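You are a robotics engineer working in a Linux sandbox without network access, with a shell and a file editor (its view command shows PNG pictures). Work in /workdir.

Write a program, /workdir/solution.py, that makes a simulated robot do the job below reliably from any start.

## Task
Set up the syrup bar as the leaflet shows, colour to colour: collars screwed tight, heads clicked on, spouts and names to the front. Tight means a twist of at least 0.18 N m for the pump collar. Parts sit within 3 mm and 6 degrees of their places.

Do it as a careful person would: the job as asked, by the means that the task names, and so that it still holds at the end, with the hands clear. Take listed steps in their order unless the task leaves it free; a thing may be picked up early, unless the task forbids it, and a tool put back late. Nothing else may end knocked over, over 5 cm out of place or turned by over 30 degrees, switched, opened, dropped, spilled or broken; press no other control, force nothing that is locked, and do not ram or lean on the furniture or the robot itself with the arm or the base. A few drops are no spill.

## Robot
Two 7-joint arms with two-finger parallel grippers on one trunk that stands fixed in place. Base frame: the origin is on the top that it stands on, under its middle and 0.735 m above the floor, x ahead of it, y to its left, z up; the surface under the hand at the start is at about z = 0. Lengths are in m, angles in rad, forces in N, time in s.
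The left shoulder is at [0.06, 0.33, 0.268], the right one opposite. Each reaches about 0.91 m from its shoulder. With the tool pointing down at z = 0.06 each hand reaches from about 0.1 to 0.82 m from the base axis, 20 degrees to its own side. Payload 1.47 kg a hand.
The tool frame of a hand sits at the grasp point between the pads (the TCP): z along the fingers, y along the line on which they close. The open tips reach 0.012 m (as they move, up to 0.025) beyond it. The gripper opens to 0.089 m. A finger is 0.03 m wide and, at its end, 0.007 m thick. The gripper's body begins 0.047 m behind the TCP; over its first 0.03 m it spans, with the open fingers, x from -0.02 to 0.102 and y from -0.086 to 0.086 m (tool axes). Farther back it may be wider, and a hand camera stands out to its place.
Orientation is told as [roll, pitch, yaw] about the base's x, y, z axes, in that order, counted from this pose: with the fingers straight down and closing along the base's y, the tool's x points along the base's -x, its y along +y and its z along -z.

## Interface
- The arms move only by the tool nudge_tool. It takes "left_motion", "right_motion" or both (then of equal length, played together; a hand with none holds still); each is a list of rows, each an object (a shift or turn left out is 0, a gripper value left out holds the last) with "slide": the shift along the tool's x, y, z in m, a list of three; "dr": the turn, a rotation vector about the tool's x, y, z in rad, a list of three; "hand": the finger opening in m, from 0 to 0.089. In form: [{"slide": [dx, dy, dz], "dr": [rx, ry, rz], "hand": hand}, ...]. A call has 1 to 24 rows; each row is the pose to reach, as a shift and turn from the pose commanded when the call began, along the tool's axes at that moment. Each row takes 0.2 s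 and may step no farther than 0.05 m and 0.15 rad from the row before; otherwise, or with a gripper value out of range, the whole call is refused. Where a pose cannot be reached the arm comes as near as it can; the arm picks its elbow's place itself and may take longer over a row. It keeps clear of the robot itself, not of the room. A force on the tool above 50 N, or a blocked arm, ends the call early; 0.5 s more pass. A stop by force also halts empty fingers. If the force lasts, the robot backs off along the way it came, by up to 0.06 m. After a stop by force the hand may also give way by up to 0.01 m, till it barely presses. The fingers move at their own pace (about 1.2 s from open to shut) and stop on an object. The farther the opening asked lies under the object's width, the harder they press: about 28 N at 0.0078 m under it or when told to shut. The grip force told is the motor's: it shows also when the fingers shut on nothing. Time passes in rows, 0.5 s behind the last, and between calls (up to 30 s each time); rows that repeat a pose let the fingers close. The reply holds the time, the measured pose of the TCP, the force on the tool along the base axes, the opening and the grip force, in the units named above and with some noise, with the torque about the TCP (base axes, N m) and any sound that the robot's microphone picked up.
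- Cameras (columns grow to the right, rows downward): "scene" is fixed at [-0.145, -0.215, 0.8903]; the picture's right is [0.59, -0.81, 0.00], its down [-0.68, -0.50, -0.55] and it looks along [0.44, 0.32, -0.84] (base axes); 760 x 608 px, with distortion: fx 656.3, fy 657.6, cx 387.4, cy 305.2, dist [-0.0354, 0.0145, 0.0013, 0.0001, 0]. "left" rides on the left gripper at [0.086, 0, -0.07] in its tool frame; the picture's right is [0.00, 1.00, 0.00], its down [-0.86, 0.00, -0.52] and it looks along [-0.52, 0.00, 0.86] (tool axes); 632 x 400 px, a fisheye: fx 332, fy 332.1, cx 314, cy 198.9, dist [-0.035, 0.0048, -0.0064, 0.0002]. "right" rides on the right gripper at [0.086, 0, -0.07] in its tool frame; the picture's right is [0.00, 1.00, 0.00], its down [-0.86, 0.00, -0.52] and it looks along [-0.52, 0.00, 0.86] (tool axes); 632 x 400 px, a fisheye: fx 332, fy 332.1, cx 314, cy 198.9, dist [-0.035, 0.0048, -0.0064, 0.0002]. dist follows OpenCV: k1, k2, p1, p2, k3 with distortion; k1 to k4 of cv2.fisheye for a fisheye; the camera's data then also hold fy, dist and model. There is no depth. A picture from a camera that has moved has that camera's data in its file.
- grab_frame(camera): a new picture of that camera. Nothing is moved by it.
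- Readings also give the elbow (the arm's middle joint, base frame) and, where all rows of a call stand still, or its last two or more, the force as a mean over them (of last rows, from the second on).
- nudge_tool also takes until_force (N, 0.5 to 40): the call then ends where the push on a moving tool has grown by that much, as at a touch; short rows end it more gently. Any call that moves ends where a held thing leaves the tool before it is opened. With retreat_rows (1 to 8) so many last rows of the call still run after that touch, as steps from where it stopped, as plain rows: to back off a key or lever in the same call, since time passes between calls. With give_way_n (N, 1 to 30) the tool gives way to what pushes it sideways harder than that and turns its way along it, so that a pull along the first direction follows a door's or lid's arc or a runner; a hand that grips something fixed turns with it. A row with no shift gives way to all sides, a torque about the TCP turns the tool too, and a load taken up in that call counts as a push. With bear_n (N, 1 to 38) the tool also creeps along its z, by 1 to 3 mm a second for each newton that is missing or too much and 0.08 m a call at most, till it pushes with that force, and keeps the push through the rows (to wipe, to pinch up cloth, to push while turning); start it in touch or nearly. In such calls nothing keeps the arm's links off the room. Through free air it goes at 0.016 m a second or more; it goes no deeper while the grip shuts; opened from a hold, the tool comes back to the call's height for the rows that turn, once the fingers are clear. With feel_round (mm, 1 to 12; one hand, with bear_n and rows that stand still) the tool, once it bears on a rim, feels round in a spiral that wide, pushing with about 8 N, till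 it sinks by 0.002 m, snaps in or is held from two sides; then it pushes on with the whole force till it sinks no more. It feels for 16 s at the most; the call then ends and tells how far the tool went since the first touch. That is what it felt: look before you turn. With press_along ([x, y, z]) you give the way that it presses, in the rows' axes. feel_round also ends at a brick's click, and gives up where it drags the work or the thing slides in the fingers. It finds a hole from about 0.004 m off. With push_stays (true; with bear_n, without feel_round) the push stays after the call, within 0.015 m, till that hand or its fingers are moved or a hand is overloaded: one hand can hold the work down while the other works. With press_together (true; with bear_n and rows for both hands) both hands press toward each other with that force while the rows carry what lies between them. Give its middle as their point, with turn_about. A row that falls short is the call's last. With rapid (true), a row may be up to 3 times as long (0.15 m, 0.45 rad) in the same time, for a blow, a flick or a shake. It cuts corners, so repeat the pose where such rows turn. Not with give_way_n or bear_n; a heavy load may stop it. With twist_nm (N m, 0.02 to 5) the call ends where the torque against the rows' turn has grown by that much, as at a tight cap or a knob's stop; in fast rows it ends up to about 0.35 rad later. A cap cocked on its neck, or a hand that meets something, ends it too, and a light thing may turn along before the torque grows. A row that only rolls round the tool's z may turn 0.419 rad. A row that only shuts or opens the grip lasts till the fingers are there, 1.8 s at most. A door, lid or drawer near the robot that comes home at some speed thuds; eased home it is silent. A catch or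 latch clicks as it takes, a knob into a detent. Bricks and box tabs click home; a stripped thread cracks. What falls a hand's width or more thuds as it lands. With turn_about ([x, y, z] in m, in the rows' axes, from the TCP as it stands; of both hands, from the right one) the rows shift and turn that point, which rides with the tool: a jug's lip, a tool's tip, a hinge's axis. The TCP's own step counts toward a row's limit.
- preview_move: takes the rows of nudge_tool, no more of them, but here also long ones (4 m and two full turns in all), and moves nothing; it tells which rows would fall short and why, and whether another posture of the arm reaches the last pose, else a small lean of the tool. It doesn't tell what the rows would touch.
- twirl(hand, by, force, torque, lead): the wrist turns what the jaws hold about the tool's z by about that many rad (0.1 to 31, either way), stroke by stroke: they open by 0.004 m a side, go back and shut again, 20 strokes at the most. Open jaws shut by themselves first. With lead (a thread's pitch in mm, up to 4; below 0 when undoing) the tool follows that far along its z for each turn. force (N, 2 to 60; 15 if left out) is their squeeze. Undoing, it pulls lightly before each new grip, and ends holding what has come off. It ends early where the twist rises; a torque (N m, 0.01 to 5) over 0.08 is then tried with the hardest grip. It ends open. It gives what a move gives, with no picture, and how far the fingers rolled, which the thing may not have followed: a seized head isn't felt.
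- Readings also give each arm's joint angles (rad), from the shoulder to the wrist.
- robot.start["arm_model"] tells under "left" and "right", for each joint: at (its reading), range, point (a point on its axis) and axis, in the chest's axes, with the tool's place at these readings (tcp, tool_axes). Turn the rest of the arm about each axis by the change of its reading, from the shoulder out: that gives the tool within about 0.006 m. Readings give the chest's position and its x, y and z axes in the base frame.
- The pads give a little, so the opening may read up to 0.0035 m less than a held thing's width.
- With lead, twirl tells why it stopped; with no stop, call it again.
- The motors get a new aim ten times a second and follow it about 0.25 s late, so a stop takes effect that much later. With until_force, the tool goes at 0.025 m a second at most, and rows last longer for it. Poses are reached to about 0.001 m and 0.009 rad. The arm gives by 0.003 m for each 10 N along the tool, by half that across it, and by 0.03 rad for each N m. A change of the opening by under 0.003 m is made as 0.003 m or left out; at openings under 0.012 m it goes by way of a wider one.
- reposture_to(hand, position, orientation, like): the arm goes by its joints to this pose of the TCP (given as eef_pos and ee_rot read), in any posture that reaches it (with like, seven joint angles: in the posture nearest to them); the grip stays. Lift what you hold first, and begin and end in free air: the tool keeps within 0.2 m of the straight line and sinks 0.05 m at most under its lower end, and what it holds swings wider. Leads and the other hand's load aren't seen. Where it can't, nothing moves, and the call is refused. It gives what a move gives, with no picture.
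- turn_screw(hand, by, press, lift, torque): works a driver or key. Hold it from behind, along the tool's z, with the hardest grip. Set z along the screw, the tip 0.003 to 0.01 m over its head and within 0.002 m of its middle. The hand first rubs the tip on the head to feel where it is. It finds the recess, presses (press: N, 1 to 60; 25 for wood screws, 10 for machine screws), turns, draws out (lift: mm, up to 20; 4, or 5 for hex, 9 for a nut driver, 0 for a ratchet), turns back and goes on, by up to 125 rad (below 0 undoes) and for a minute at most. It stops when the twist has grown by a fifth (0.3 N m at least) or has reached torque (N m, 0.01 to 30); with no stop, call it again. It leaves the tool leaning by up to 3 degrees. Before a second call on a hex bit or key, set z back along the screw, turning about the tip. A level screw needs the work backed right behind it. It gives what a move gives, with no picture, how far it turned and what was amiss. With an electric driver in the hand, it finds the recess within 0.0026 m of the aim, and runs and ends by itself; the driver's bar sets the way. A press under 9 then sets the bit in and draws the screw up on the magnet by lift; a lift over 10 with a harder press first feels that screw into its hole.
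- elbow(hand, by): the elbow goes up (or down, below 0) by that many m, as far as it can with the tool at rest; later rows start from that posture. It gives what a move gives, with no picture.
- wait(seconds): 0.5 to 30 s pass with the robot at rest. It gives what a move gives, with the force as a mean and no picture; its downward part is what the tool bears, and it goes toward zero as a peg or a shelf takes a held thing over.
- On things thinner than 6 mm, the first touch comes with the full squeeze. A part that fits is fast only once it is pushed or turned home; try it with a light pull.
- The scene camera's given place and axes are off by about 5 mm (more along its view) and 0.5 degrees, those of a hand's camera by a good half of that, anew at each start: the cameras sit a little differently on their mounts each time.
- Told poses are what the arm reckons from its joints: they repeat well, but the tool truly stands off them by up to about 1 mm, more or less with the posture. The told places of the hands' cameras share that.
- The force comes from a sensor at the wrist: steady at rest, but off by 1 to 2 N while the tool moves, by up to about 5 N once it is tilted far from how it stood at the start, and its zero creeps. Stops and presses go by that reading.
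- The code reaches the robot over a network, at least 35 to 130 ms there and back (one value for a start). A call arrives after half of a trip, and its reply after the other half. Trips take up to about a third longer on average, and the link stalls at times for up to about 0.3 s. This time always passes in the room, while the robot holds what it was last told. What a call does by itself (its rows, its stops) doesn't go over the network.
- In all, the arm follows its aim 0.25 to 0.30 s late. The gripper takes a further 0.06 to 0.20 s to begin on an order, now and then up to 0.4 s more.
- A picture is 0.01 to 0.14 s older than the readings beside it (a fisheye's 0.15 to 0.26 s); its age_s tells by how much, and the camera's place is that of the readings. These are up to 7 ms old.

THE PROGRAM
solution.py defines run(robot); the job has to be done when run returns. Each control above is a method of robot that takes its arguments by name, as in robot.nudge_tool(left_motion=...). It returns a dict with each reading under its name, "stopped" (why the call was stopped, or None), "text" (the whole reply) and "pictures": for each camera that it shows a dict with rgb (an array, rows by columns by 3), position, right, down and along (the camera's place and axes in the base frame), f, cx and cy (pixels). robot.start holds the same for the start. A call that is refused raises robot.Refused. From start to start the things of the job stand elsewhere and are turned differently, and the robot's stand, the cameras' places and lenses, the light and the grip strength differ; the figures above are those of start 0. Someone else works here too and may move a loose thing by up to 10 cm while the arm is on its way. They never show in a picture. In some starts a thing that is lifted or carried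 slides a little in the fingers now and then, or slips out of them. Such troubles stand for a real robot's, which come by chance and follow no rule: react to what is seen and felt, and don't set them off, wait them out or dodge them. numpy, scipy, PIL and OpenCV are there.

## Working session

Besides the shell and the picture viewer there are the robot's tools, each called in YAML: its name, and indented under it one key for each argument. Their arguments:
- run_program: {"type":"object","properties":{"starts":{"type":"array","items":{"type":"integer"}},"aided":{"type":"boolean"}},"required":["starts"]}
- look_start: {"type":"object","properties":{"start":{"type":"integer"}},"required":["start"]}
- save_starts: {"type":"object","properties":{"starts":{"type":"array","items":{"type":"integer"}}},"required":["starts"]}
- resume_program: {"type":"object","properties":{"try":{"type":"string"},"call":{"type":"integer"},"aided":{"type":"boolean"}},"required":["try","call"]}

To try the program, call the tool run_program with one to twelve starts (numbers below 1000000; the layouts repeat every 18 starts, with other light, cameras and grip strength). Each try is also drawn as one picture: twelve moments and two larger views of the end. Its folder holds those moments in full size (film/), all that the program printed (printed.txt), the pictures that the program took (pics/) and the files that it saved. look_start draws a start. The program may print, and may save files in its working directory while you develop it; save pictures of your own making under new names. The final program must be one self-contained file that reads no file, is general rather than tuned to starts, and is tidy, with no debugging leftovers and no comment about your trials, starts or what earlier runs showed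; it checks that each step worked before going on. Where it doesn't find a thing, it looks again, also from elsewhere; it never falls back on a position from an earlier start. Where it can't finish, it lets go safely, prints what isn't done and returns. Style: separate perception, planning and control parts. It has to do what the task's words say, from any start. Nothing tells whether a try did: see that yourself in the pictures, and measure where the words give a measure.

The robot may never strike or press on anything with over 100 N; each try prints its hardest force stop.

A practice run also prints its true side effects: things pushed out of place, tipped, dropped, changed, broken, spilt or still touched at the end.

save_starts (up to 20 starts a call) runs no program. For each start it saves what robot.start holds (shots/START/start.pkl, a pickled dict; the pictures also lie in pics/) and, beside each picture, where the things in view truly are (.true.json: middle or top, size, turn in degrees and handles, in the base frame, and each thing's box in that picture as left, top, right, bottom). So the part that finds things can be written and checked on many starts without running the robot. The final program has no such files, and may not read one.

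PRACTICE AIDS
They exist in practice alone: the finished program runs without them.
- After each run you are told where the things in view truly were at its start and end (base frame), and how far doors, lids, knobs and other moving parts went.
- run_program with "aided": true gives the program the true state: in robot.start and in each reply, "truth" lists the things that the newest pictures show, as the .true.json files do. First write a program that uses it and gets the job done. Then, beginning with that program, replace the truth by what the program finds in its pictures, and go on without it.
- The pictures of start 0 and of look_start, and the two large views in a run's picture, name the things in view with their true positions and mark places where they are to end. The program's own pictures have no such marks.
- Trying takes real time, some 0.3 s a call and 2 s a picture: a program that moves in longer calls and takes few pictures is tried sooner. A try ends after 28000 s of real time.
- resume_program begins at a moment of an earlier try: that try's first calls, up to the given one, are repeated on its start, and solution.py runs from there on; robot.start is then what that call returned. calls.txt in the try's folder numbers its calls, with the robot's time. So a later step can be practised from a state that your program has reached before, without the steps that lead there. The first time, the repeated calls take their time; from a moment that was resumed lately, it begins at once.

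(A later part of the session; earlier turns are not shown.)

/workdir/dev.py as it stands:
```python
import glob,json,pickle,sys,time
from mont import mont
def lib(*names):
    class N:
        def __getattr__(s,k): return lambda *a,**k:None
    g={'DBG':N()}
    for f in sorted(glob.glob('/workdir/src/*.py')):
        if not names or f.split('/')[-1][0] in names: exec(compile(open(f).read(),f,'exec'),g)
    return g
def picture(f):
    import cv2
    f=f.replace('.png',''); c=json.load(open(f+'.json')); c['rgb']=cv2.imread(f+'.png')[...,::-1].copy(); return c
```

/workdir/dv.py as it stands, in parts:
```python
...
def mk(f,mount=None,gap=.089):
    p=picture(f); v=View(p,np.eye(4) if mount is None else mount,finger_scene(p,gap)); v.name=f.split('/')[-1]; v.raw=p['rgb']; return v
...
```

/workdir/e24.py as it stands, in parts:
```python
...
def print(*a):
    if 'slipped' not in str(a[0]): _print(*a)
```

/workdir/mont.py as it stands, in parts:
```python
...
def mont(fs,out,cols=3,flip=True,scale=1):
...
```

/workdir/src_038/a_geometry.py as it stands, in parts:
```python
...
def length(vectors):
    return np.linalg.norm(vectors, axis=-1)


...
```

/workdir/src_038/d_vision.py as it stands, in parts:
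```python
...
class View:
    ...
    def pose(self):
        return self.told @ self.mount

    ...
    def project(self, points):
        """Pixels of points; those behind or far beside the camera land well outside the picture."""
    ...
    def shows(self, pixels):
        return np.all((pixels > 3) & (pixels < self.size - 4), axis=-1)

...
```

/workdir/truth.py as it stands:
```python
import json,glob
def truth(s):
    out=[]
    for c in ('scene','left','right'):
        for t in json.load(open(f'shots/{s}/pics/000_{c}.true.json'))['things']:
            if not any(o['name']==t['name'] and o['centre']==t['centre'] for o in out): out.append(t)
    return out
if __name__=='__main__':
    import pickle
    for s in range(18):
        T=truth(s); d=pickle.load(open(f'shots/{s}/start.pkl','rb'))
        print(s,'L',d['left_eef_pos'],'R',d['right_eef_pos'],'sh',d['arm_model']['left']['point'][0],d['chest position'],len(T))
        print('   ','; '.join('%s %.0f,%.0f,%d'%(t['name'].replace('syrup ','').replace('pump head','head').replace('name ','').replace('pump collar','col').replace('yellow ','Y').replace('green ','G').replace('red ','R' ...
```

run_program:
  starts: [212,213,214,215,216,217,218,219,220,221,222,223]

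```text
start 212: the program ran to its end; ended at 1156 s after 578 calls; force stops 0; side effects: none; picture: runs/038_start212/film.png
truly, at the start (base frame, m): syrup caddy middle [0.313, 0.18, 0.02], turned 126.0 degrees; yellow syrup bottle middle [0.223, 0.363, 0.061], turned -1.0 degrees; yellow syrup pump middle [0.368, 0.392, 0.088], turned -85.0 degrees; yellow name card middle [0.421, -0.127, 0.028], turned -87.0 degrees; red syrup bottle middle [0.119, 0.173, 0.061], turned -153.0 degrees; red syrup pump middle [0.357, 0.515, 0.088], turned -85.0 degrees; red name card middle [0.425, -0.207, 0.028], turned -87.0 degrees; green syrup bottle middle [0.271, 0.586, 0.061], turned 128.0 degrees; green syrup pump middle [0.362, 0.454, 0.088], turned -85.0 degrees; green name card middle [0.418, -0.047, 0.028], turned -87.0 degrees; pump collar middle [0.118, 0.09, 0.009], turned -101.0 degrees; yellow pump head middle [0.348, -0.164, 0.012], turned 127.0 degrees; pump collar middle [0.203, -0.091, 0.009], turned -75.0 degrees; red pump head middle [0.181, -0.012, 0.012], turned -170.0 degrees; pump collar middle [0.271, -0.208, 0.009], turned -118.0 degrees; green pump head middle [0.276, -0.059, 0.012], turned -67.0 degrees
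truly, at the end (base frame, m): syrup caddy middle [0.275, 0.159, 0.02], turned 126.0 degrees; yellow syrup bottle middle [0.308, 0.085, 0.075], turned -144.0 degrees; yellow syrup pump middle [0.308, 0.085, 0.104], turned -136.0 degrees; yellow name card middle [0.352, 0.116, 0.047], turned 126.0 degrees; red syrup bottle middle [0.261, 0.148, 0.075], turned -143.0 degrees; red syrup pump middle [0.262, 0.148, 0.104], turned -169.0 degrees; red name card middle [0.306, 0.181, 0.047], turned 126.0 degrees; green syrup bottle middle [0.213, 0.213, 0.075], turned 38.0 degrees; green syrup pump middle [0.214, 0.214, 0.104], turned -140.0 degrees; green name card middle [0.258, 0.246, 0.047], turned 127.0 degrees; pump collar middle [0.261, 0.148, 0.132], turned -167.0 degrees; yellow pump head middle [0.321, 0.094, 0.18], turned 126.0 degrees; pump collar middle [0.308, 0.085, 0.132], turned -77.0 degrees; red pump head middle [0.274, 0.158, 0.18], turned 126.0 degrees; pump collar middle [0.213, 0.213, 0.132], turned 177.0 degrees; green pump head middle [0.227, 0.223, 0.18], turned 126.0 degrees
The syrup bar is set up.

start 213: the program ran to its end; ended at 1105 s after 572 calls; force stops 0; side effects: none; picture: runs/038_start213/film.png
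truly, at the start (base frame, m): syrup caddy middle [0.319, 0.216, 0.02], turned -18.0 degrees; yellow syrup bottle middle [0.263, 0.367, 0.061], turned -1.0 degrees; yellow syrup pump middle [0.352, 0.416, 0.088], turned -90.0 degrees; yellow name card middle [0.448, -0.033, 0.028], turned -78.0 degrees; red syrup bottle middle [0.2, 0.541, 0.061], turned -102.0 degrees; red syrup pump middle [0.351, 0.54, 0.088], turned -90.0 degrees; red name card middle [0.464, -0.111, 0.028], turned -78.0 degrees; green syrup bottle middle [0.412, 0.627, 0.061], turned 28.0 degrees; green syrup pump middle [0.352, 0.478, 0.088], turned -90.0 degrees; green name card middle [0.432, 0.046, 0.028], turned -78.0 degrees; pump collar middle [0.224, 0.026, 0.009], turned -77.0 degrees; yellow pump head middle [0.263, -0.049, 0.012], turned -67.0 degrees; pump collar middle [0.116, 0.032, 0.009], turned -86.0 degrees; red pump head middle [0.324, 0.069, 0.012], turned -94.0 degrees; pump collar middle [0.16, -0.11, 0.009], turned -59.0 degrees; green pump head middle [0.356, -0.055, 0.012], turned -109.0 degrees
truly, at the end (base frame, m): syrup caddy middle [0.319, 0.216, 0.02], turned -18.0 degrees; yellow syrup bottle middle [0.249, 0.257, 0.075], turned -18.0 degrees; yellow syrup pump middle [0.249, 0.258, 0.104], turned -108.0 degrees; yellow name card middle [0.231, 0.204, 0.047], turned -18.0 degrees; red syrup bottle middle [0.325, 0.233, 0.075], turned 164.0 degrees; red syrup pump middle [0.325, 0.233, 0.104], turned -129.0 degrees; red name card middle [0.307, 0.179, 0.047], turned -18.0 degrees; green syrup bottle middle [0.401, 0.208, 0.075], turned -16.0 degrees; green syrup pump middle [0.401, 0.209, 0.104], turned -131.0 degrees; green name card middle [0.384, 0.155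, 0.047], turned -18.0 degrees; pump collar middle [0.401, 0.208, 0.132], turned -41.0 degrees; yellow pump head middle [0.244, 0.243, 0.18], turned -18.0 degrees; pump collar middle [0.249, 0.257, 0.132], turned -143.0 degrees; red pump head middle [0.32, 0.218, 0.18], turned -18.0 degrees; pump collar middle [0.325, 0.233, 0.132], turned 6.0 degrees; green pump head middle [0.396, 0.194, 0.181], turned -18.0 degrees
Trouble: the yellow pump seems to have slipped in the fingers
The syrup bar is set up.

start 214: the program ran to its end; ended at 1829 s after 967 calls; force stops 0; side effects: none; picture: runs/038_start214/film.png
truly, at the start (base frame, m): syrup caddy middle [0.347, 0.164, 0.02], turned -88.0 degrees; yellow syrup bottle middle [0.318, 0.468, 0.061], turned -37.0 degrees; yellow syrup pump middle [0.428, 0.349, 0.088], turned -120.0 degrees; yellow name card middle [0.428, -0.123, 0.028], turned -103.0 degrees; red syrup bottle middle [0.233, 0.477, 0.061], turned -43.0 degrees; red syrup pump middle [0.491, 0.456, 0.088], turned -120.0 degrees; red name card middle [0.41, -0.202, 0.028], turned -103.0 degrees; green syrup bottle middle [0.205, 0.201, 0.061], turned -159.0 degrees; green syrup pump middle [0.46, 0.402, 0.088], turned -120.0 degrees; green name card middle [0.445, -0.045, 0.028], turned -103.0 degrees; pump collar middle [0.163, 0.014, 0.009], turned -69.0 degrees; yellow pump head middle [0.293, -0.159, 0.012], turned -75.0 degrees; pump collar middle [0.17, -0.052, 0.009], turned -10.0 degrees; red pump head middle [0.331, -0.031, 0.012], turned -115.0 degrees; pump collar middle [0.214, -0.192, 0.009], turned -121.0 degrees; green pump head middle [0.235, -0.073, 0.012], turned -119.0 degrees
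truly, at the end (base frame, m): syrup caddy middle [0.347, 0.164, 0.02], turned -88.0 degrees; yellow syrup bottle middle [0.363, 0.244, 0.075], turned -88.0 degrees; yellow syrup pump middle [0.363, 0.243, 0.104], turned -77.0 degrees; yellow name card middle [0.307, 0.243, 0.047], turned -88.0 degrees; red syrup bottle middle [0.365, 0.164, 0.075], turned -178.0 degrees; red syrup pump middle [0.365, 0.164, 0.104], turned 121.0 degrees; red name card middle [0.308, 0.163, 0.047], turned -88.0 degrees; green syrup bottle middle [0.368, 0.084, 0.075], turned -178.0 degrees; green syrup pump middle [0.368, 0.084, 0.104], turned 149.0 degrees; green name card middle [0.31, 0.083, 0.047], turned -88.0 degrees; pump collar middle [0.365, 0.164, 0.132], turned -73.0 degrees; yellow pump head middle [0.349, 0.237, 0.18], turned -67.0 degrees; pump collar middle [0.368, 0.084, 0.132], turned 73.0 degrees; red pump head middle [0.349, 0.164, 0.18], turned -90.0 degrees; pump collar middle [0.363, 0.244, 0.132], turned -97.0 degrees; green pump head middle [0.352, 0.084, 0.18], turned -87.0 degrees
Trouble: the green pump seems to have slipped in the fingers
Trouble: the yellow pump seems to have slipped in the fingers
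Trouble: the red pump seems to have slipped in the fingers
Trouble: the green collar seems to have slipped in the fingers
Trouble: the green collar seems to have slipped in the fingers
Trouble: the left arm was stopped: stopped (left hand): the held thing left the tool; the commanded pose is now the measured one
Trouble: the left arm was stopped: stopped (left hand): the held thing left the tool; the commanded pose is now the measured one
Trouble: the right hand did not get through: stopped in row 7 (right hand): the held thing left the tool; the commanded pose is now the measured one
The syrup bar is set up.

start 215: the program ran to its end; ended at 1204 s after 587 calls; force stops 0; side effects: none; picture: runs/038_start215/film.png
truly, at the start (base frame, m): syrup caddy middle [0.313, 0.19, 0.02], turned 173.0 degrees; yellow syrup bottle middle [0.156, 0.506, 0.061], turned 29.0 degrees; yellow syrup pump middle [0.386, 0.464, 0.088], turned -86.0 degrees; yellow name card middle [0.435, -0.099, 0.028], turned -85.0 degrees; red syrup bottle middle [0.564, 0.444, 0.061], turned -3.0 degrees; red syrup pump middle [0.377, 0.588, 0.088], turned -86.0 degrees; red name card middle [0.443, -0.179, 0.028], turned -85.0 degrees; green syrup bottle middle [0.397, 0.316, 0.061], turned 96.0 degrees; green syrup pump middle [0.382, 0.526, 0.088], turned -86.0 degrees; green name card middle [0.428, -0.02, 0.028], turned -85.0 degrees; pump collar middle [0.222, 0.046, 0.009], turned 155.0 degrees; yellow pump head middle [0.277, -0.029, 0.012], turned -111.0 degrees; pump collar middle [0.133, 0.025, 0.009], turned 173.0 degrees; red pump head middle [0.414, 0.061, 0.012], turned -107.0 degrees; pump collar middle [0.183, -0.074, 0.009], turned -73.0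 degrees; green pump head middle [0.3, 0.036, 0.012], turned -103.0 degrees
truly, at the end (base frame, m): syrup caddy middle [0.313, 0.189, 0.02], turned 162.0 degrees; yellow syrup bottle middle [0.384, 0.147, 0.075], turned -17.0 degrees; yellow syrup pump middle [0.384, 0.147, 0.104], turned -75.0 degrees; yellow name card middle [0.402, 0.2, 0.047], turned 162.0 degrees; red syrup bottle middle [0.308, 0.171, 0.075], turned -108.0 degrees; red syrup pump middle [0.308, 0.171, 0.104], turned -130.0 degrees; red name card middle [0.325, 0.226, 0.047], turned 162.0 degrees; green syrup bottle middle [0.232, 0.197, 0.075], turned 73.0 degrees; green syrup pump middle [0.232, 0.197, 0.104], turned -161.0 degrees; green name card middle [0.25, 0.25, 0.047], turned 161.0 degrees; pump collar middle [0.232, 0.197, 0.132], turned 130.0 degrees; yellow pump head middle [0.389, 0.162, 0.18], turned 161.0 degrees; pump collar middle [0.308, 0.171, 0.132], turned 152.0 degrees; red pump head middle [0.313, 0.186, 0.18], turned 162.0 degrees; pump collar middle [0.384, 0.147, 0.132], turned -41.0 degrees; green pump head middle [0.237, 0.212, 0.18], turned 163.0 degrees
Trouble: the yellow pump seems to have slipped in the fingers
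The syrup bar is set up.

start 216: the program ran to its end; ended at 1243 s after 638 calls; force stops 0; side effects: none; picture: runs/038_start216/film.png
truly, at the start (base frame, m): syrup caddy middle [0.276, 0.207, 0.02], turned 170.0 degrees; yellow syrup bottle middle [0.182, 0.338, 0.061], turned 73.0 degrees; yellow syrup pump middle [0.493, 0.362, 0.088], turned -88.0 degrees; yellow name card middle [0.436, -0.086, 0.028], turned -86.0 degrees; red syrup bottle middle [0.254, 0.513, 0.061], turned 59.0 degrees; red syrup pump middle [0.489, 0.486, 0.088], turned -88.0 degrees; red name card middle [0.441, -0.166, 0.028], turned -86.0 degrees; green syrup bottle middle [0.32, 0.335, 0.061], turned 160.0 degrees; green syrup pump middle [0.491, 0.424, 0.088], turned -88.0 degrees; green name card middle [0.431, -0.006, 0.028], turned -86.0 degrees; pump collar middle [0.238, 0.072, 0.009], turned -92.0 degrees; yellow pump head middle [0.338, -0.161, 0.012], turned -68.0 degrees; pump collar middle [0.173, -0.076, 0.009], turned 101.0 degrees; red pump head middle [0.354, 0.066, 0.012], turned 37.0 degrees; pump collar middle [0.205, -0.183, 0.009], turned -81.0 degrees; green pump head middle [0.314, -0.032, 0.012], turned -76.0 degrees
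truly, at the end (base frame, m): syrup caddy middle [0.314, 0.205, 0.02], turned 170.0 degrees; yellow syrup bottle middle [0.39, 0.173, 0.075], turned 81.0 degrees; yellow syrup pump middle [0.39, 0.172, 0.104], turned -39.0 degrees; yellow name card middle [0.4, 0.228, 0.047], turned 169.0 degrees; red syrup bottle middle [0.312, 0.187, 0.075], turned -100.0 degrees; red syrup pump middle [0.312, 0.186, 0.104], turned -158.0 degrees; red name card middle [0.322, 0.243, 0.047], turned 170.0 degrees; green syrup bottle middle [0.232, 0.201, 0.075], turned 170.0 degrees; green syrup pump middle [0.233, 0.201, 0.104], turned -160.0 degrees; green name card middle [0.243, 0.257, 0.047], turned 169.0 degrees; pump collar middle [0.312, 0.187, 0.132], turned -88.0 degrees; yellow pump head middle [0.393, 0.188, 0.18], turned 170.0 degrees; pump collar middle [0.39, 0.173, 0.132], turned 140.0 degrees; red pump head middle [0.314, 0.202, 0.18], turned 170.0 degrees; pump collar middle [0.232, 0.201, 0.132], turned 47.0 degrees; green pump head middle [0.235, 0.216, 0.18], turned 170.0 degrees
Trouble: the red bottle seems to have slipped in the fingers
Trouble: the yellow pump seems to have slipped in the fingers
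The syrup bar is set up.

start 217: the program ran to its end; ended at 1320 s after 693 calls; force stops 0; side effects: none; picture: runs/038_start217/film.png
truly, at the start (base frame, m): syrup caddy middle [0.326, 0.101, 0.02], turned -90.0 degrees; yellow syrup bottle middle [0.203, 0.105, 0.061], turned 69.0 degrees; yellow syrup pump middle [0.436, 0.286, 0.088], turned -93.0 degrees; yellow name card middle [0.448, -0.2, 0.028], turned -88.0 degrees; red syrup bottle middle [0.302, 0.54, 0.061], turned -64.0 degrees; red syrup pump middle [0.442, 0.409, 0.088], turned -93.0 degrees; red name card middle [0.451, -0.28, 0.028], turned -88.0 degrees; green syrup bottle middle [0.174, 0.267, 0.061], turned -148.0 degrees; green syrup pump middle [0.439, 0.348, 0.088], turned -93.0 degrees; green name card middle [0.445, -0.12, 0.028], turned -88.0 degrees; pump collar middle [0.136, -0.044, 0.009], turned 57.0 degrees; yellow pump head middle [0.238, -0.156, 0.012], turned -43.0 degrees; pump collar middle [0.127, -0.144, 0.009], turned -92.0 degrees; red pump head middle [0.215, -0.086, 0.012], turned -115.0 degrees; pump collar middle [0.145, -0.246, 0.009], turned -105.0 degrees; green pump head middle [0.362, -0.191, 0.012], turned -81.0 degrees
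truly, at the end (base frame, m): syrup caddy middle [0.326, 0.101, 0.02], turned -90.0 degrees; yellow syrup bottle middle [0.345, 0.181, 0.075], turned 1.0 degrees; yellow syrup pump middle [0.345, 0.181, 0.104], turned -61.0 degrees; yellow name card middle [0.289, 0.182, 0.047], turned -91.0 degrees; red syrup bottle middle [0.345, 0.1, 0.075], turned -180.0 degrees; red syrup pump middle [0.346, 0.1, 0.104], turned 173.0 degrees; red name card middle [0.289, 0.1, 0.047], turned -90.0 degrees; green syrup bottle middle [0.345, 0.021, 0.075], turned -179.0 degrees; green syrup pump middle [0.345, 0.021, 0.104], turned -180.0 degrees; green name card middle [0.289, 0.02, 0.047], turned -90.0 degrees; pump collar middle [0.345, 0.1, 0.132], turned 79.0 degrees; yellow pump head middle [0.329, 0.181, 0.18], turned -89.0 degrees; pump collar middle [0.345, 0.181, 0.132], turned -39.0 degrees; red pump head middle [0.33, 0.1, 0.18], turned -89.0 degrees; pump collar middle [0.345, 0.021, 0.132], turned 124.0 degrees; green pump head middle [0.329, 0.021, 0.18], turned -90.0 degrees
Trouble: the red bottle seems to have slipped in the fingers
Trouble: the yellow pump seems to have slipped in the fingers
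Trouble: the red pump seems to have slipped in the fingers
Trouble: the green pump seems to have slipped in the fingers
Trouble: the yellow card does not sit well
Trouble: the yellow card seems to have slipped in the fingers
The syrup bar is set up.

start 218: the program ran to its end; ended at 1243 s after 605 calls; force stops 0; side effects: none; picture: runs/038_start218/film.png
truly, at the start (base frame, m): syrup caddy middle [0.338, 0.053, 0.02], turned -177.0 degrees; yellow syrup bottle middle [0.155, 0.143, 0.061], turned 3.0 degrees; yellow syrup pump middle [0.293, 0.206, 0.088], turned -57.0 degrees; yellow name card middle [0.465, -0.197, 0.028], turned -91.0 degrees; red syrup bottle middle [0.273, 0.535, 0.061], turned -171.0 degrees; red syrup pump middle [0.225, 0.31, 0.088], turned -57.0 degrees; red name card middle [0.463, -0.277, 0.028], turned -91.0 degrees; green syrup bottle middle [0.142, 0.018, 0.061], turned -22.0 degrees; green syrup pump middle [0.259, 0.258, 0.088], turned -57.0 degrees; green name card middle [0.467, -0.117, 0.028], turned -91.0 degrees; pump collar middle [0.169, -0.054, 0.009], turned -76.0 degrees; yellow pump head middle [0.345, -0.265, 0.012], turned 36.0 degrees; pump collar middle [0.239, -0.087, 0.009], turned -91.0 degrees; red pump head middle [0.315, -0.061, 0.012], turned -85.0 degrees; pump collar middle [0.164, -0.158, 0.009], turned -84.0 degrees; green pump head middle [0.316, -0.183, 0.012], turned -82.0 degrees
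truly, at the end (base frame, m): syrup caddy middle [0.338, 0.053, 0.02], turned -177.0 degrees; yellow syrup bottle middle [0.419, 0.04, 0.075], turned -87.0 degrees; yellow syrup pump middle [0.419, 0.04, 0.104], turned -84.0 degrees; yellow name card middle [0.417, 0.094, 0.047], turned -177.0 degrees; red syrup bottle middle [0.34, 0.035, 0.075], turned 94.0 degrees; red syrup pump middle [0.34, 0.035, 0.104], turned -22.0 degrees; red name card middle [0.337, 0.091, 0.047], turned -177.0 degrees; green syrup bottle middle [0.259, 0.031, 0.075], turned 4.0 degrees; green syrup pump middle [0.26, 0.031, 0.104], turned -128.0 degrees; green name card middle [0.257, 0.086, 0.047], turned -177.0 degrees; pump collar middle [0.34, 0.035, 0.132], turned -80.0 degrees; yellow pump head middle [0.418, 0.056, 0.18], turned -177.0 degrees; pump collar middle [0.259, 0.031, 0.132], turned -97.0 degrees; red pump head middle [0.339, 0.05, 0.18], turned -177.0 degrees; pump collar middle [0.419, 0.04, 0.132], turned -32.0 degrees; green pump head middle [0.259, 0.047, 0.18], turned -177.0 degrees
Trouble: the green pump seems to have slipped in the fingers
The syrup bar is set up.

start 219: the program ran to its end; ended at 1178 s after 598 calls; force stops 0; side effects: none; picture: runs/038_start219/film.png
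truly, at the start (base frame, m): syrup caddy middle [0.417, 0.164, 0.02], turned -82.0 degrees; yellow syrup bottle middle [0.196, 0.308, 0.061], turned -9.0 degrees; yellow syrup pump middle [0.401, 0.359, 0.088], turned -110.0 degrees; yellow name card middle [0.423, -0.155, 0.028], turned -96.0 degrees; red syrup bottle middle [0.278, 0.513, 0.061], turned -34.0 degrees; red syrup pump middle [0.444, 0.476, 0.088], turned -110.0 degrees; red name card middle [0.415, -0.234, 0.028], turned -96.0 degrees; green syrup bottle middle [0.211, 0.151, 0.061], turned 81.0 degrees; green syrup pump middle [0.423, 0.418, 0.088], turned -110.0 degrees; green name card middle [0.432, -0.075, 0.028], turned -96.0 degrees; pump collar middle [0.243, 0.016, 0.009], turned -16.0 degrees; yellow pump head middle [0.28, -0.096, 0.012], turned -21.0 degrees; pump collar middle [0.17, -0.027, 0.009], turned 99.0 degrees; red pump head middle [0.331, -0.029, 0.012], turned -108.0 degrees; pump collar middle [0.16, -0.149, 0.009], turned -104.0 degrees; green pump head middle [0.351, -0.103, 0.012], turned -82.0 degrees
truly, at the end (base frame, m): syrup caddy middle [0.417, 0.164, 0.02], turned -82.0 degrees; yellow syrup bottle middle [0.424, 0.245, 0.075], turned -81.0 degrees; yellow syrup pump middle [0.424, 0.245, 0.104], turned -69.0 degrees; yellow name card middle [0.368, 0.238, 0.047], turned -82.0 degrees; red syrup bottle middle [0.435, 0.167, 0.075], turned -171.0 degrees; red syrup pump middle [0.435, 0.166, 0.104], turned -158.0 degrees; red name card middle [0.38, 0.158, 0.047], turned -82.0 degrees; green syrup bottle middle [0.447, 0.087, 0.075], turned 9.0 degrees; green syrup pump middle [0.447, 0.087, 0.104], turned 173.0 degrees; green name card middle [0.39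, 0.079, 0.047], turned -82.0 degrees; pump collar middle [0.435, 0.167, 0.132], turned 14.0 degrees; yellow pump head middle [0.408, 0.242, 0.18], turned -82.0 degrees; pump collar middle [0.424, 0.245, 0.132], turned 127.0 degrees; red pump head middle [0.419, 0.164, 0.18], turned -83.0 degrees; pump collar middle [0.447, 0.087, 0.132], turned -45.0 degrees; green pump head middle [0.432, 0.085, 0.18], turned -82.0 degrees
Trouble: the red bottle seems to have slipped in the fingers
Trouble: the yellow pump seems to have slipped in the fingers
Trouble: not where it was: green collar
The syrup bar is set up.

start 220: the program ran to its end; ended at 1144 s after 611 calls; force stops 0; side effects: none; picture: runs/038_start220/film.png
truly, at the start (base frame, m): syrup caddy middle [0.285, 0.177, 0.02], turned -132.0 degrees; yellow syrup bottle middle [0.422, 0.602, 0.061], turned 156.0 degrees; yellow syrup pump middle [0.408, 0.351, 0.088], turned -88.0 degrees; yellow name card middle [0.447, -0.113, 0.028], turned -104.0 degrees; red syrup bottle middle [0.619, 0.404, 0.061], turned -95.0 degrees; red syrup pump middle [0.404, 0.475, 0.088], turned -88.0 degrees; red name card middle [0.427, -0.19, 0.028], turned -104.0 degrees; green syrup bottle middle [0.189, 0.397, 0.061], turned -146.0 degrees; green syrup pump middle [0.406, 0.413, 0.088], turned -88.0 degrees; green name card middle [0.467, -0.035, 0.028], turned -104.0 degrees; pump collar middle [0.244, -0.021, 0.009], turned 81.0 degrees; yellow pump head middle [0.301, -0.203, 0.012], turned -92.0 degrees; pump collar middle [0.163, -0.042, 0.009], turned 33.0 degrees; red pump head middle [0.315, -0.035, 0.012], turned -98.0 degrees; pump collar middle [0.18, -0.113, 0.009], turned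 -60.0 degrees; green pump head middle [0.348, -0.12, 0.012], turned -60.0 degrees
truly, at the end (base frame, m): syrup caddy middle [0.302, 0.14, 0.02], turned -132.0 degrees; yellow syrup bottle middle [0.369, 0.188, 0.075], turned 49.0 degrees; yellow syrup pump middle [0.369, 0.188, 0.104], turned 175.0 degrees; yellow name card middle [0.327, 0.225, 0.047], turned -132.0 degrees; red syrup bottle middle [0.316, 0.128, 0.075], turned 50.0 degrees; red syrup pump middle [0.315, 0.128, 0.104], turned -157.0 degrees; red name card middle [0.273, 0.166, 0.047], turned -132.0 degrees; green syrup bottle middle [0.262, 0.069, 0.075], turned 50.0 degrees; green syrup pump middle [0.262, 0.069, 0.104], turned -127.0 degrees; green name card middle [0.222, 0.105, 0.047], turned -132.0 degrees; pump collar middle [0.262, 0.069, 0.132], turned 95.0 degrees; yellow pump head middle [0.357, 0.198, 0.18], turned -131.0 degrees; pump collar middle [0.316, 0.128, 0.132], turned 35.0 degrees; red pump head middle [0.304, 0.139, 0.18], turned -133.0 degrees; pump collar middle [0.369, 0.188, 0.132], turned 9.0 degrees; green pump head middle [0.25, 0.079, 0.18], turned -131.0 degrees
Trouble: the yellow pump seems to have slipped in the fingers
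Trouble: the yellow pump seems to have slipped in the fingers
The syrup bar is set up.

start 221: the program ran to its end; ended at 1489 s after 799 calls; force stops 0; side effects: none; picture: runs/038_start221/film.png
truly, at the start (base frame, m): syrup caddy middle [0.262, 0.148, 0.02], turned 169.0 degrees; yellow syrup bottle middle [0.266, 0.473, 0.061], turned -173.0 degrees; yellow syrup pump middle [0.401, 0.292, 0.088], turned -64.0 degrees; yellow name card middle [0.474, -0.219, 0.028], turned -111.0 degrees; red syrup bottle middle [0.383, 0.509, 0.061], turned 25.0 degrees; red syrup pump middle [0.348, 0.404, 0.088], turned -64.0 degrees; red name card middle [0.445, -0.293, 0.028], turned -111.0 degrees; green syrup bottle middle [0.163, -0.051, 0.061], turned -8.0 degrees; green syrup pump middle [0.375, 0.348, 0.088], turned -64.0 degrees; green name card middle [0.503, -0.144, 0.028], turned -111.0 degrees; pump collar middle [0.312, -0.097, 0.009], turned -99.0 degrees; yellow pump head middle [0.284, -0.236, 0.012], turned -80.0 degrees; pump collar middle [0.172, -0.143, 0.009], turned -40.0 degrees; red pump head middle [0.382, -0.011, 0.012], turned 177.0 degrees; pump collar middle [0.17, -0.221, 0.009], turned -125.0 degrees; green pump head middle [0.292, -0.165, 0.012], turned -94.0 degrees
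truly, at the end (base frame, m): syrup caddy middle [0.177, 0.111, 0.02], turned 146.0 degrees; yellow syrup bottle middle [0.234, 0.051, 0.075], turned 148.0 degrees; yellow syrup pump middle [0.233, 0.052, 0.104], turned -71.0 degrees; yellow name card middle [0.263, 0.097, 0.047], turned 146.0 degrees; red syrup bottle middle [0.167, 0.096, 0.075], turned -33.0 degrees; red syrup pump middle [0.167, 0.096, 0.104], turned -132.0 degrees; red name card middle [0.197, 0.142, 0.047], turned 147.0 degrees; green syrup bottle middle [0.1, 0.14, 0.075], turned -32.0 degrees; green syrup pump middle [0.1, 0.14, 0.104], turned 143.0 degrees; green name card middle [0.503, -0.144, 0.028], turned -111.0 degrees; pump collar middle [0.1, 0.14, 0.132], turned -87.0 degrees; yellow pump head middle [0.242, 0.065, 0.18], turned 146.0 degrees; pump collar middle [0.167, 0.096, 0.132], turned -26.0 degrees; red pump head middle [0.176, 0.109, 0.18], turned 146.0 degrees; pump collar middle [0.234, 0.051, 0.132], turned 160.0 degrees; green pump head middle [0.109, 0.153, 0.18], turned 147.0 degrees
Trouble: not where it was: caddy
Trouble: the yellow pump seems to have slipped in the fingers
Trouble: the green pump seems to have slipped in the fingers
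Trouble: the green pump seems to have slipped in the fingers
Trouble: the right hand did not get through: out of reach
Trouble: the right hand did not get through: out of reach
Trouble: the right hand did not get through: out of reach
Trouble: the right hand did not get through: out of reach
Trouble: the right hand did not get through: out of reach
Trouble: the right hand did not get through: out of reach
Trouble: the right hand did not get through: out of reach
Trouble: the right hand did not get through: out of reach
Trouble: the right hand did not get through: out of reach
Trouble: the right hand did not get through: out of reach
Trouble: the green card cannot be brought to its place as it is held
Trouble: the green card cannot be brought to its place as it is held
Giving up: the next part could not be fitted
Not done: green card

start 222: the program ran to its end; ended at 1144 s after 581 calls; force stops 0; side effects: none; picture: runs/038_start222/film.png
truly, at the start (base frame, m): syrup caddy middle [0.386, 0.177, 0.02], turned -86.0 degrees; yellow syrup bottle middle [0.214, 0.212, 0.061], turned -67.0 degrees; yellow syrup pump middle [0.469, 0.396, 0.088], turned -99.0 degrees; yellow name card middle [0.44, -0.103, 0.028], turned -97.0 degrees; red syrup bottle middle [0.37, 0.649, 0.061], turned 130.0 degrees; red syrup pump middle [0.489, 0.519, 0.088], turned -99.0 degrees; red name card middle [0.43, -0.182, 0.028], turned -97.0 degrees; green syrup bottle middle [0.23, 0.094, 0.061], turned 8.0 degrees; green syrup pump middle [0.479, 0.457, 0.088], turned -99.0 degrees; green name card middle [0.45, -0.023, 0.028], turned -97.0 degrees; pump collar middle [0.214, 0.019, 0.009], turned -99.0 degrees; yellow pump head middle [0.256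, -0.125, 0.012], turned -86.0 degrees; pump collar middle [0.216, -0.062, 0.009], turned -76.0 degrees; red pump head middle [0.354, -0.007, 0.012], turned -86.0 degrees; pump collar middle [0.271, -0.181, 0.009], turned 88.0 degrees; green pump head middle [0.299, -0.07, 0.012], turned -80.0 degrees
truly, at the end (base frame, m): syrup caddy middle [0.386, 0.177, 0.02], turned -86.0 degrees; yellow syrup bottle middle [0.398, 0.258, 0.075], turned 95.0 degrees; yellow syrup pump middle [0.398, 0.257, 0.104], turned -65.0 degrees; yellow name card middle [0.342, 0.254, 0.047], turned -86.0 degrees; red syrup bottle middle [0.404, 0.177, 0.075], turned 95.0 degrees; red syrup pump middle [0.405, 0.177, 0.104], turned -96.0 degrees; red name card middle [0.349, 0.174, 0.047], turned -86.0 degrees; green syrup bottle middle [0.41, 0.098, 0.075], turned 6.0 degrees; green syrup pump middle [0.411, 0.098, 0.104], turned -177.0 degrees; green name card middle [0.354, 0.094, 0.047], turned -85.0 degrees; pump collar middle [0.404, 0.177, 0.132], turned -74.0 degrees; yellow pump head middle [0.383, 0.256, 0.18], turned -86.0 degrees; pump collar middle [0.398, 0.258, 0.132], turned -50.0 degrees; red pump head middle [0.389, 0.176, 0.18], turned -87.0 degrees; pump collar middle [0.41, 0.098, 0.132], turned 116.0 degrees; green pump head middle [0.395, 0.097, 0.18], turned -86.0 degrees
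Trouble: the yellow pump seems to have slipped in the fingers
Trouble: the green pump seems to have slipped in the fingers
Trouble: the red pump seems to have slipped in the fingers
The syrup bar is set up.

start 223: the program ran to its end; ended at 1412 s after 769 calls; force stops 0; side effects: none; picture: runs/038_start223/film.png
truly, at the start (base frame, m): syrup caddy middle [0.232, 0.178, 0.02], turned -172.0 degrees; yellow syrup bottle middle [0.068, 0.465, 0.061], turned 132.0 degrees; yellow syrup pump middle [0.403, 0.315, 0.088], turned -94.0 degrees; yellow name card middle [0.395, -0.065, 0.028], turned -91.0 degrees; red syrup bottle middle [0.277, 0.338, 0.061], turned -45.0 degrees; red syrup pump middle [0.412, 0.439, 0.088], turned -94.0 degrees; red name card middle [0.395, -0.145, 0.028], turned -91.0 degrees; green syrup bottle middle [0.348, 0.609, 0.061], turned -79.0 degrees; green syrup pump middle [0.408, 0.377, 0.088], turned -94.0 degrees; green name card middle [0.396, 0.015, 0.028], turned -91.0 degrees; pump collar middle [0.213, 0.052, 0.009], turned -113.0 degrees; yellow pump head middle [0.178, -0.181, 0.012], turned -89.0 degrees; pump collar middle [0.205, -0.044, 0.009], turned -80.0 degrees; red pump head middle [0.307, 0.013, 0.012], turned -107.0 degrees; pump collar middle [0.133, -0.044, 0.009], turned -79.0 degrees; green pump head middle [0.317, -0.125, 0.012], turned -108.0 degrees
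truly, at the end (base frame, m): syrup caddy middle [0.262, 0.155, 0.02], turned 175.0 degrees; yellow syrup bottle middle [0.341, 0.129, 0.075], turned -5.0 degrees; yellow name card middle [0.346, 0.187, 0.047], turned 175.0 degrees; red syrup bottle middle [0.262, 0.137, 0.075], turned -94.0 degrees; red syrup pump middle [0.261, 0.136, 0.104], turned -157.0 degrees; red name card middle [0.266, 0.192, 0.047], turned 175.0 degrees; green syrup bottle middle [0.182, 0.143, 0.075], turned 85.0 degrees; green syrup pump middle [0.182, 0.143, 0.104], turned 170.0 degrees; green name card middle [0.396, 0.014, 0.028], turned -91.0 degrees; pump collar middle [0.182, 0.143, 0.132], turned -122.0 degrees; yellow pump head middle [0.342, 0.145, 0.179], turned 176.0 degrees; pump collar middle [0.262, 0.137, 0.132], turned -65.0 degrees; red pump head middle [0.263, 0.152, 0.18], turned 175.0 degrees; pump collar middle [0.341, 0.129, 0.132], turned -68.0 degrees; green pump head middle [0.183, 0.159, 0.18], turned 175.0 degrees; pump rack middle [0.408, 0.377, 0.06], turned -94.0 degrees
Trouble: the yellow pump seems to have slipped in the fingers
Trouble: the green card seems to have slipped in the fingers
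Trouble: the green card cannot be brought to its place as it is held
Trouble: the green card cannot be brought to its place as it is held
Trouble: the green card cannot be brought to its place as it is held
Trouble: the green card cannot be brought to its place as it is held
Trouble: the green card cannot be brought to its place as it is held
Trouble: the green card seems to have slipped in the fingers
Trouble: the green card cannot be brought to its place as it is held
Trouble: the green card cannot be brought to its place as it is held
Trouble: the green card cannot be brought to its place as it is held
Trouble: the green card cannot be brought to its place as it is held
Trouble: the green card cannot be brought to its place as it is held
Giving up: the next part could not be fitted
Not done: green card
```

```bash
cd /workdir; ls runs/038_start214 runs/038_start214/pics | tail -12; ls runs/038_start221/pics | tail -3; ls runs/038_start223/pics | tail -3; cat runs/038_start223/pics/$(ls runs/038_start223/pics | grep json | tail -1) | tr -d ' \n' | cut -c1-600; echo; cat mock.py
```

```text
975_right.json
975_right.png
978_right.json
978_right.png
985_right.json
985_right.png
990_right.json
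990_right.png
993_right.json
993_right.png
996_right.json
996_right.png
825_right.png
828_right.json
828_right.png
816_right.png
819_right.json
819_right.png
{"position":[0.3156,0.1349,0.4303],"right":[0.9852,-0.1713,0.0003],"down":[-0.1463,-0.8408,0.5211],"along":[-0.0891,-0.5135,-0.8534],"f":332.0,"cx":314.0,"cy":198.9,"fy":332.1,"dist":[-0.035,0.0048,-0.0064,0.0002],"model":"fisheye","age_s":0.239}

"""kinematic mock with perfect perception: python3 mock.py LAYOUT..."""
from dv import *
from truth import truth
G=Scene.find.__globals__; ROOM=pickle.load(open('room.pkl','rb'))
class Mock:
    class Refused(Exception): pass
    expect=None
    def __init__(s,n):
        d=pickle.load(open(f'shots/{n}/start.pkl','rb')); s.q={h:np.array(d[h+'_joint angles']) for h in SIDES}; s.gap={h:.0888 for h in SIDES}; s.F={h:np.zeros(3) for h in SIDES}
        s.t=0; s.calls=0; s.looks=0; s.start=s.reply(); s.start['pictures']={}; s.warn=[]; s.prices=[]
    def reply(s,stopped=None,**k):
        r=dict(stopped=stopped,time=s.t,**k); s.calls+=1
        for h in SIDES:
            T=tool_at(h,s.q[h]); r.update({h+'_eef_pos':T[:3,3],h+'_ee_rot':Rotation.from_matrix(T[:3,:3]@TOOL_DOWN).as_euler('xyz'),h+'_joint angles':s.q[h],h+'_wrist_force':s.F[h],h+'_finger_gap':s.gap[h]})
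        return r
    def wait(s,seconds): s.t+=seconds; return s.reply()
    def reposture_to(s,hand,position,orientation,like): s.t+=1+1.5*np.abs(s.q[hand]-like).max(); s.q[hand]=np.array(like); return s.reply()
    def twirl(s,hand,**k): s.t+=35; s.gap[hand]=.045; return s.reply('the twist at the wrist rose to the torque asked for')
    def nudge_tool(s,left_motion=None,right_motion=None,until_force=None,**k):
        h='left' if left_motion else 'right'; rows=left_motion or right_motion; T=tool_at(h,s.q[h]); arm=s.job.hands.arms[h]; stopped=None; extra={}
        assert 1<=len(rows)<=24
        P=np.array([[0]*6]+[list(r.get('slide',[0]*3))+list(r.get('dr',[0]*3)) for r in rows]); D=np.diff(P,axis=0)
        assert length(D[:,:3]).max()<=.05 and length(D[:,3:]).max()<=.15
        E=T@pose_of(P[-1,:3],P[-1,3:]); s.F[h]=np.zeros(3)
        if arm.hold:
            seat=s.job.scene.seat(arm.hold.part); e=(E@arm.hold.in_hand-seat)[:3,3]; fl={'collar':.006,'head':.006}.get(arm.hold.part.kind,0)
            if length(e[:2])<.003 and e[2]<fl and until_force: E=raised(E,fl-e[2]); stopped='force as much as was asked'
        if s.gap[h]<.001:
            for t in s.job.scene.parts['head'].values():
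                e=(E-t.pose)[:3,3] if t.pose is not None else np.ones(3)
                d=HEAD_TOP+.025-e[2]
                if length(e[:2])<.005 and d>0 and E[2,3]<T[2,3]:
                    if until_force: E=raised(E,d); stopped='force'
                    else: s.F[h]=UP*30; extra={'heard':'snap'}
        s.t+=.5+max(.2*len(rows),apart(E,T)/.025 if until_force else 0)
        if apart(E,T)>1e-6:
            q,ok=postures_for(h,[E]); q=q[0]; q[6]=s.q[h][6]+wrap(q[6]-s.q[h][6])
            if not ok[0] and s.calls>3: s.warn.append(f'IK@{s.calls}')
            s.q[h]=q
        if 'hand' in rows[-1]:
            g=rows[-1]['hand']; s.t+=1
            if s.expect and g==s.expect.squeeze: g=s.expect.width; s.expect=None
            s.gap[h]=g
        return s.reply(stopped,**extra)
def survey(j):
    S=j.scene; T=[from_truth(t) for t in truth(j.robot.n)]; cols=list(COLOURS)
    for t in T: (S.caddy if t.kind=='caddy' else S.parts[t.kind][t.colour or cols.pop()]).pose=t.pose
    S.place_stand('pump'); S.place_stand('card'); S.leaflet.pose=ROOM[j.robot.n][0]
    for w,p in zip(S.walls.values(),ROOM[j.robot.n][1:]): w.pose=p
    for h,a in j.arms.items(): a.follow([high_posture(h,0,.3,.4)])
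def look(j,arm): j.robot.looks+=1; arm.rest(); return None
Hands.survey=survey; Hands.look=look
Scene.fit_slot=lambda *a:None; Scene.refit=lambda *a,**k:True; Scene.gone=lambda *a,**k:[]; Scene.track_held=lambda *a:1; Scene.locate_held=lambda *a:True; Scene.find=lambda s,t,*a:setattr(t,'pose',s.last_seen[t])
drag=Hands.drag
def drag2(s,tr,goal,*a,**k): print(s.robot.n,'drag',tr.thing,round(apart(goal,tr.thing.pose),3),round(yaw_of(inverse(goal)@tr.thing.pose),2)); return drag(s,tr,goal,*a,**k)
Hands.drag=drag2
pick=Hands.pick
def pick2(s,tr): s.robot.prices.append(f'{tr.thing.kind[:2]}{tr.pick.side[0].upper()}{tr.price:.1f}'); return pick(s,tr)
Hands.pick=pick2
take=Hands.take; close_in=Hands.close_in
def take2(s,tr,*a): s.robot.expect=tr.grip; return take(s,tr,*a)
def close2(s,a,b,m): s.robot.expect=m.grip; return close_in(s,a,b,m)
Hands.take=take2; Hands.close_in=close2
try: exec(open('mockx.py').read())
except FileNotFoundError: pass
for n in map(int,sys.argv[1:]):
    r=Mock(n); j=Job(r); r.n=n; r.job=j; t0=time.process_time(); G['Job']=lambda robot:j
    G['run'](r); print(n,'done',len(j.done),'time %.0f calls %d looks %d cpu %.0f'%(r.t,r.calls,r.looks,time.process_time()-t0),r.warn[:4],' '.join(p for p in r.prices if float(p[3:])>1.5),flush=True)
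```

View /workdir/runs/038_start214/film.png

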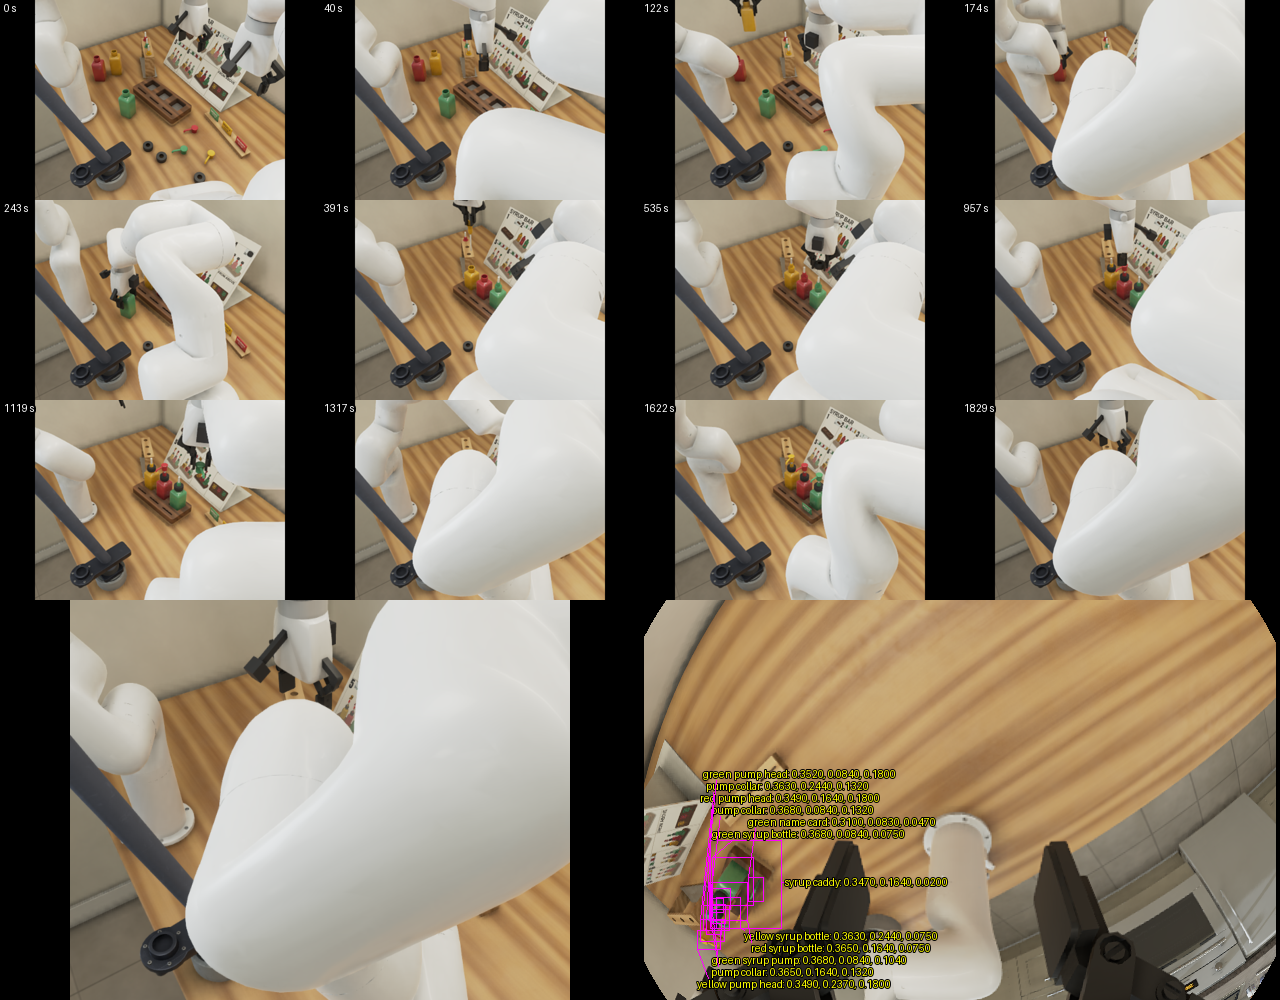

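```bash
cd /workdir; cat mont.py; cat > x.py <<'E'
from dv import *
d='runs/038_start214/pics/'; F=sorted(glob.glob(d+'*.png'),key=lambda f:int(f.split('/')[-1].split('_')[0])); ims=[]
P=np.array([[.363,.243,.185]])
for f in F:
    n=int(f.split('/')[-1].split('_')[0])
    if n<520: continue
    v=mk(f); px=v.project(P)[0]
    if v.shows(px):
        s=int(.07*332/length(P[0]-v.pose[:3,3])); im=cv2.getRectSubPix(v.raw[...,::-1].copy(),(2*s,2*s),tuple(px)); im=cv2.resize(im,(160,160),interpolation=cv2.INTER_CUBIC)
        e=(v.project(P+[[-.04,-.0014,0]])[0]-px)*80/s+80; cv2.circle(im,tuple(e.astype(int)),3,(255,0,0),-1)
        cv2.putText(im,f.split('/')[-1][:5],(2,12),0,.45,(255,255,255),1); ims.append(im)
mont(ims,'v/a.png',10,False,1); print(len(ims))
E
python3 x.py
```

```text
import cv2,numpy as np,sys
def mont(fs,out,cols=3,flip=True,scale=1):
    ims=[]
    for f in fs:
        i=cv2.imread(f) if isinstance(f,str) else f
        if flip and i.shape[0]==400: i=i[::-1,::-1].copy()
        if isinstance(f,str): cv2.putText(i,f.split('/')[-1],(5,i.shape[0]-8),0,0.5,(255,255,0),1)
        ims.append(i)
    h,w=ims[0].shape[:2]
    ims=[cv2.resize(i,(int(w*scale),int(h*scale)),interpolation=cv2.INTER_AREA if scale<1 else cv2.INTER_CUBIC) for i in ims]
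    while len(ims)%cols: ims.append(ims[0]*0)
    cv2.imwrite(out,np.vstack([np.hstack(ims[i:i+cols]) for i in range(0,len(ims),cols)]))
if __name__=='__main__': mont(sys.argv[3:],'v/a.png',int(sys.argv[1]),True,float(sys.argv[2]))
41
```

View /workdir/v/a.png

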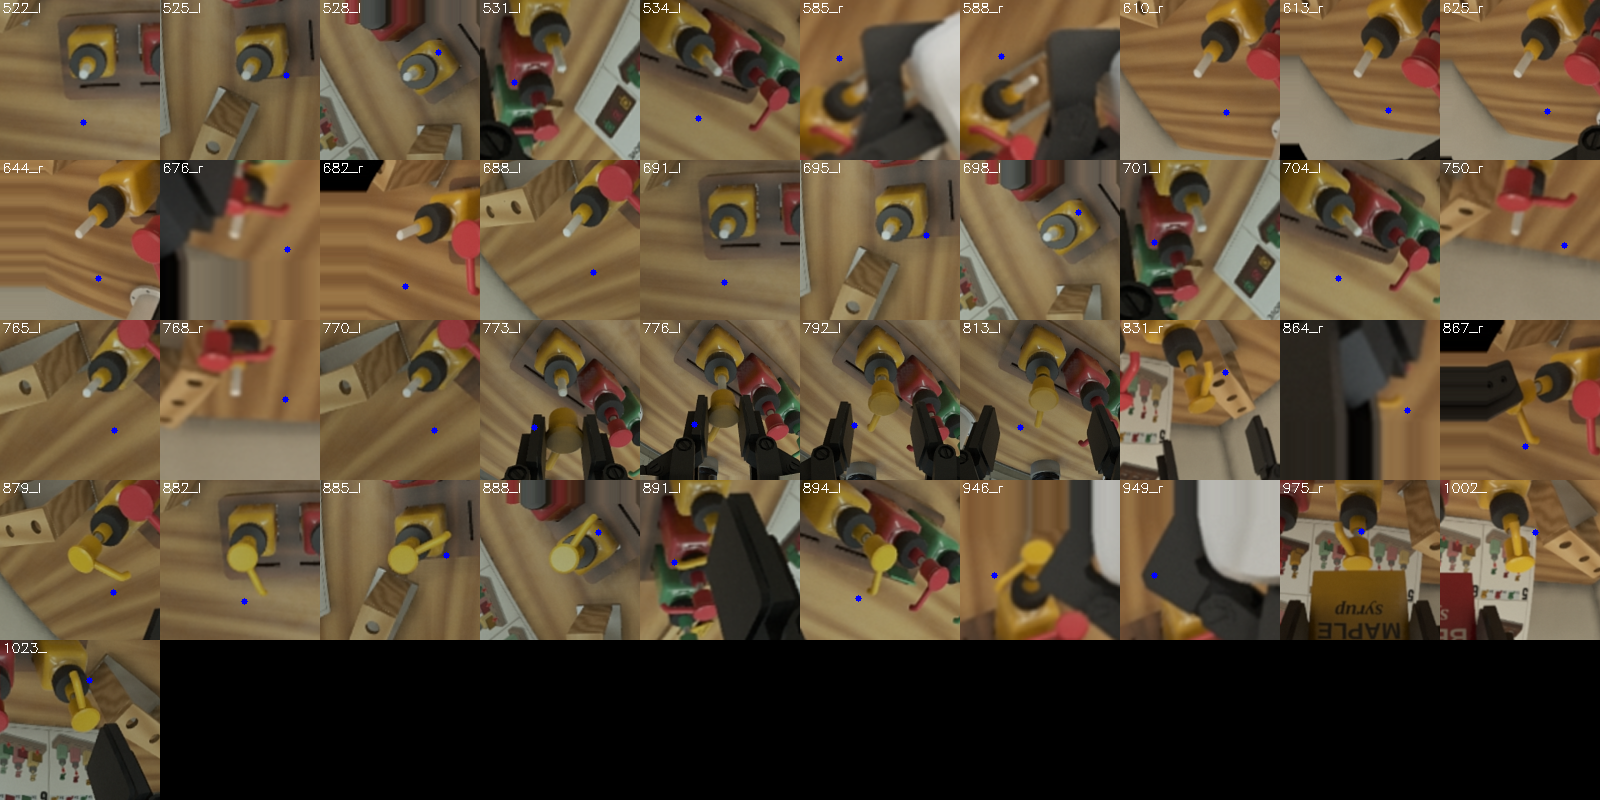

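```bash
cd /workdir; cat > x.py <<'E'
from dv import *
def last(d,a,b):
    F=sorted(glob.glob(f'runs/{d}/pics/*.png'),key=lambda f:int(f.split('/')[-1].split('_')[0])); return F[a:b]
F=last('038_start223',-17,None); print([f.split('/')[-1][:5] for f in F])
G=last('038_start221',-8,None); print([f.split('/')[-1][:5] for f in G])
mont(F[1:]+G[-4:],'v/a.png',4,True,.6)
E
python3 x.py
```

```text
['697_r', '705_l', '707_r', '731_r', '734_r', '737_r', '740_r', '743_r', '755_r', '761_r', '769_l', '771_r', '802_l', '805_l', '808_l', '816_r', '819_r']
['795_r', '798_r', '805_r', '808_r', '815_r', '818_r', '825_r', '828_r']
```

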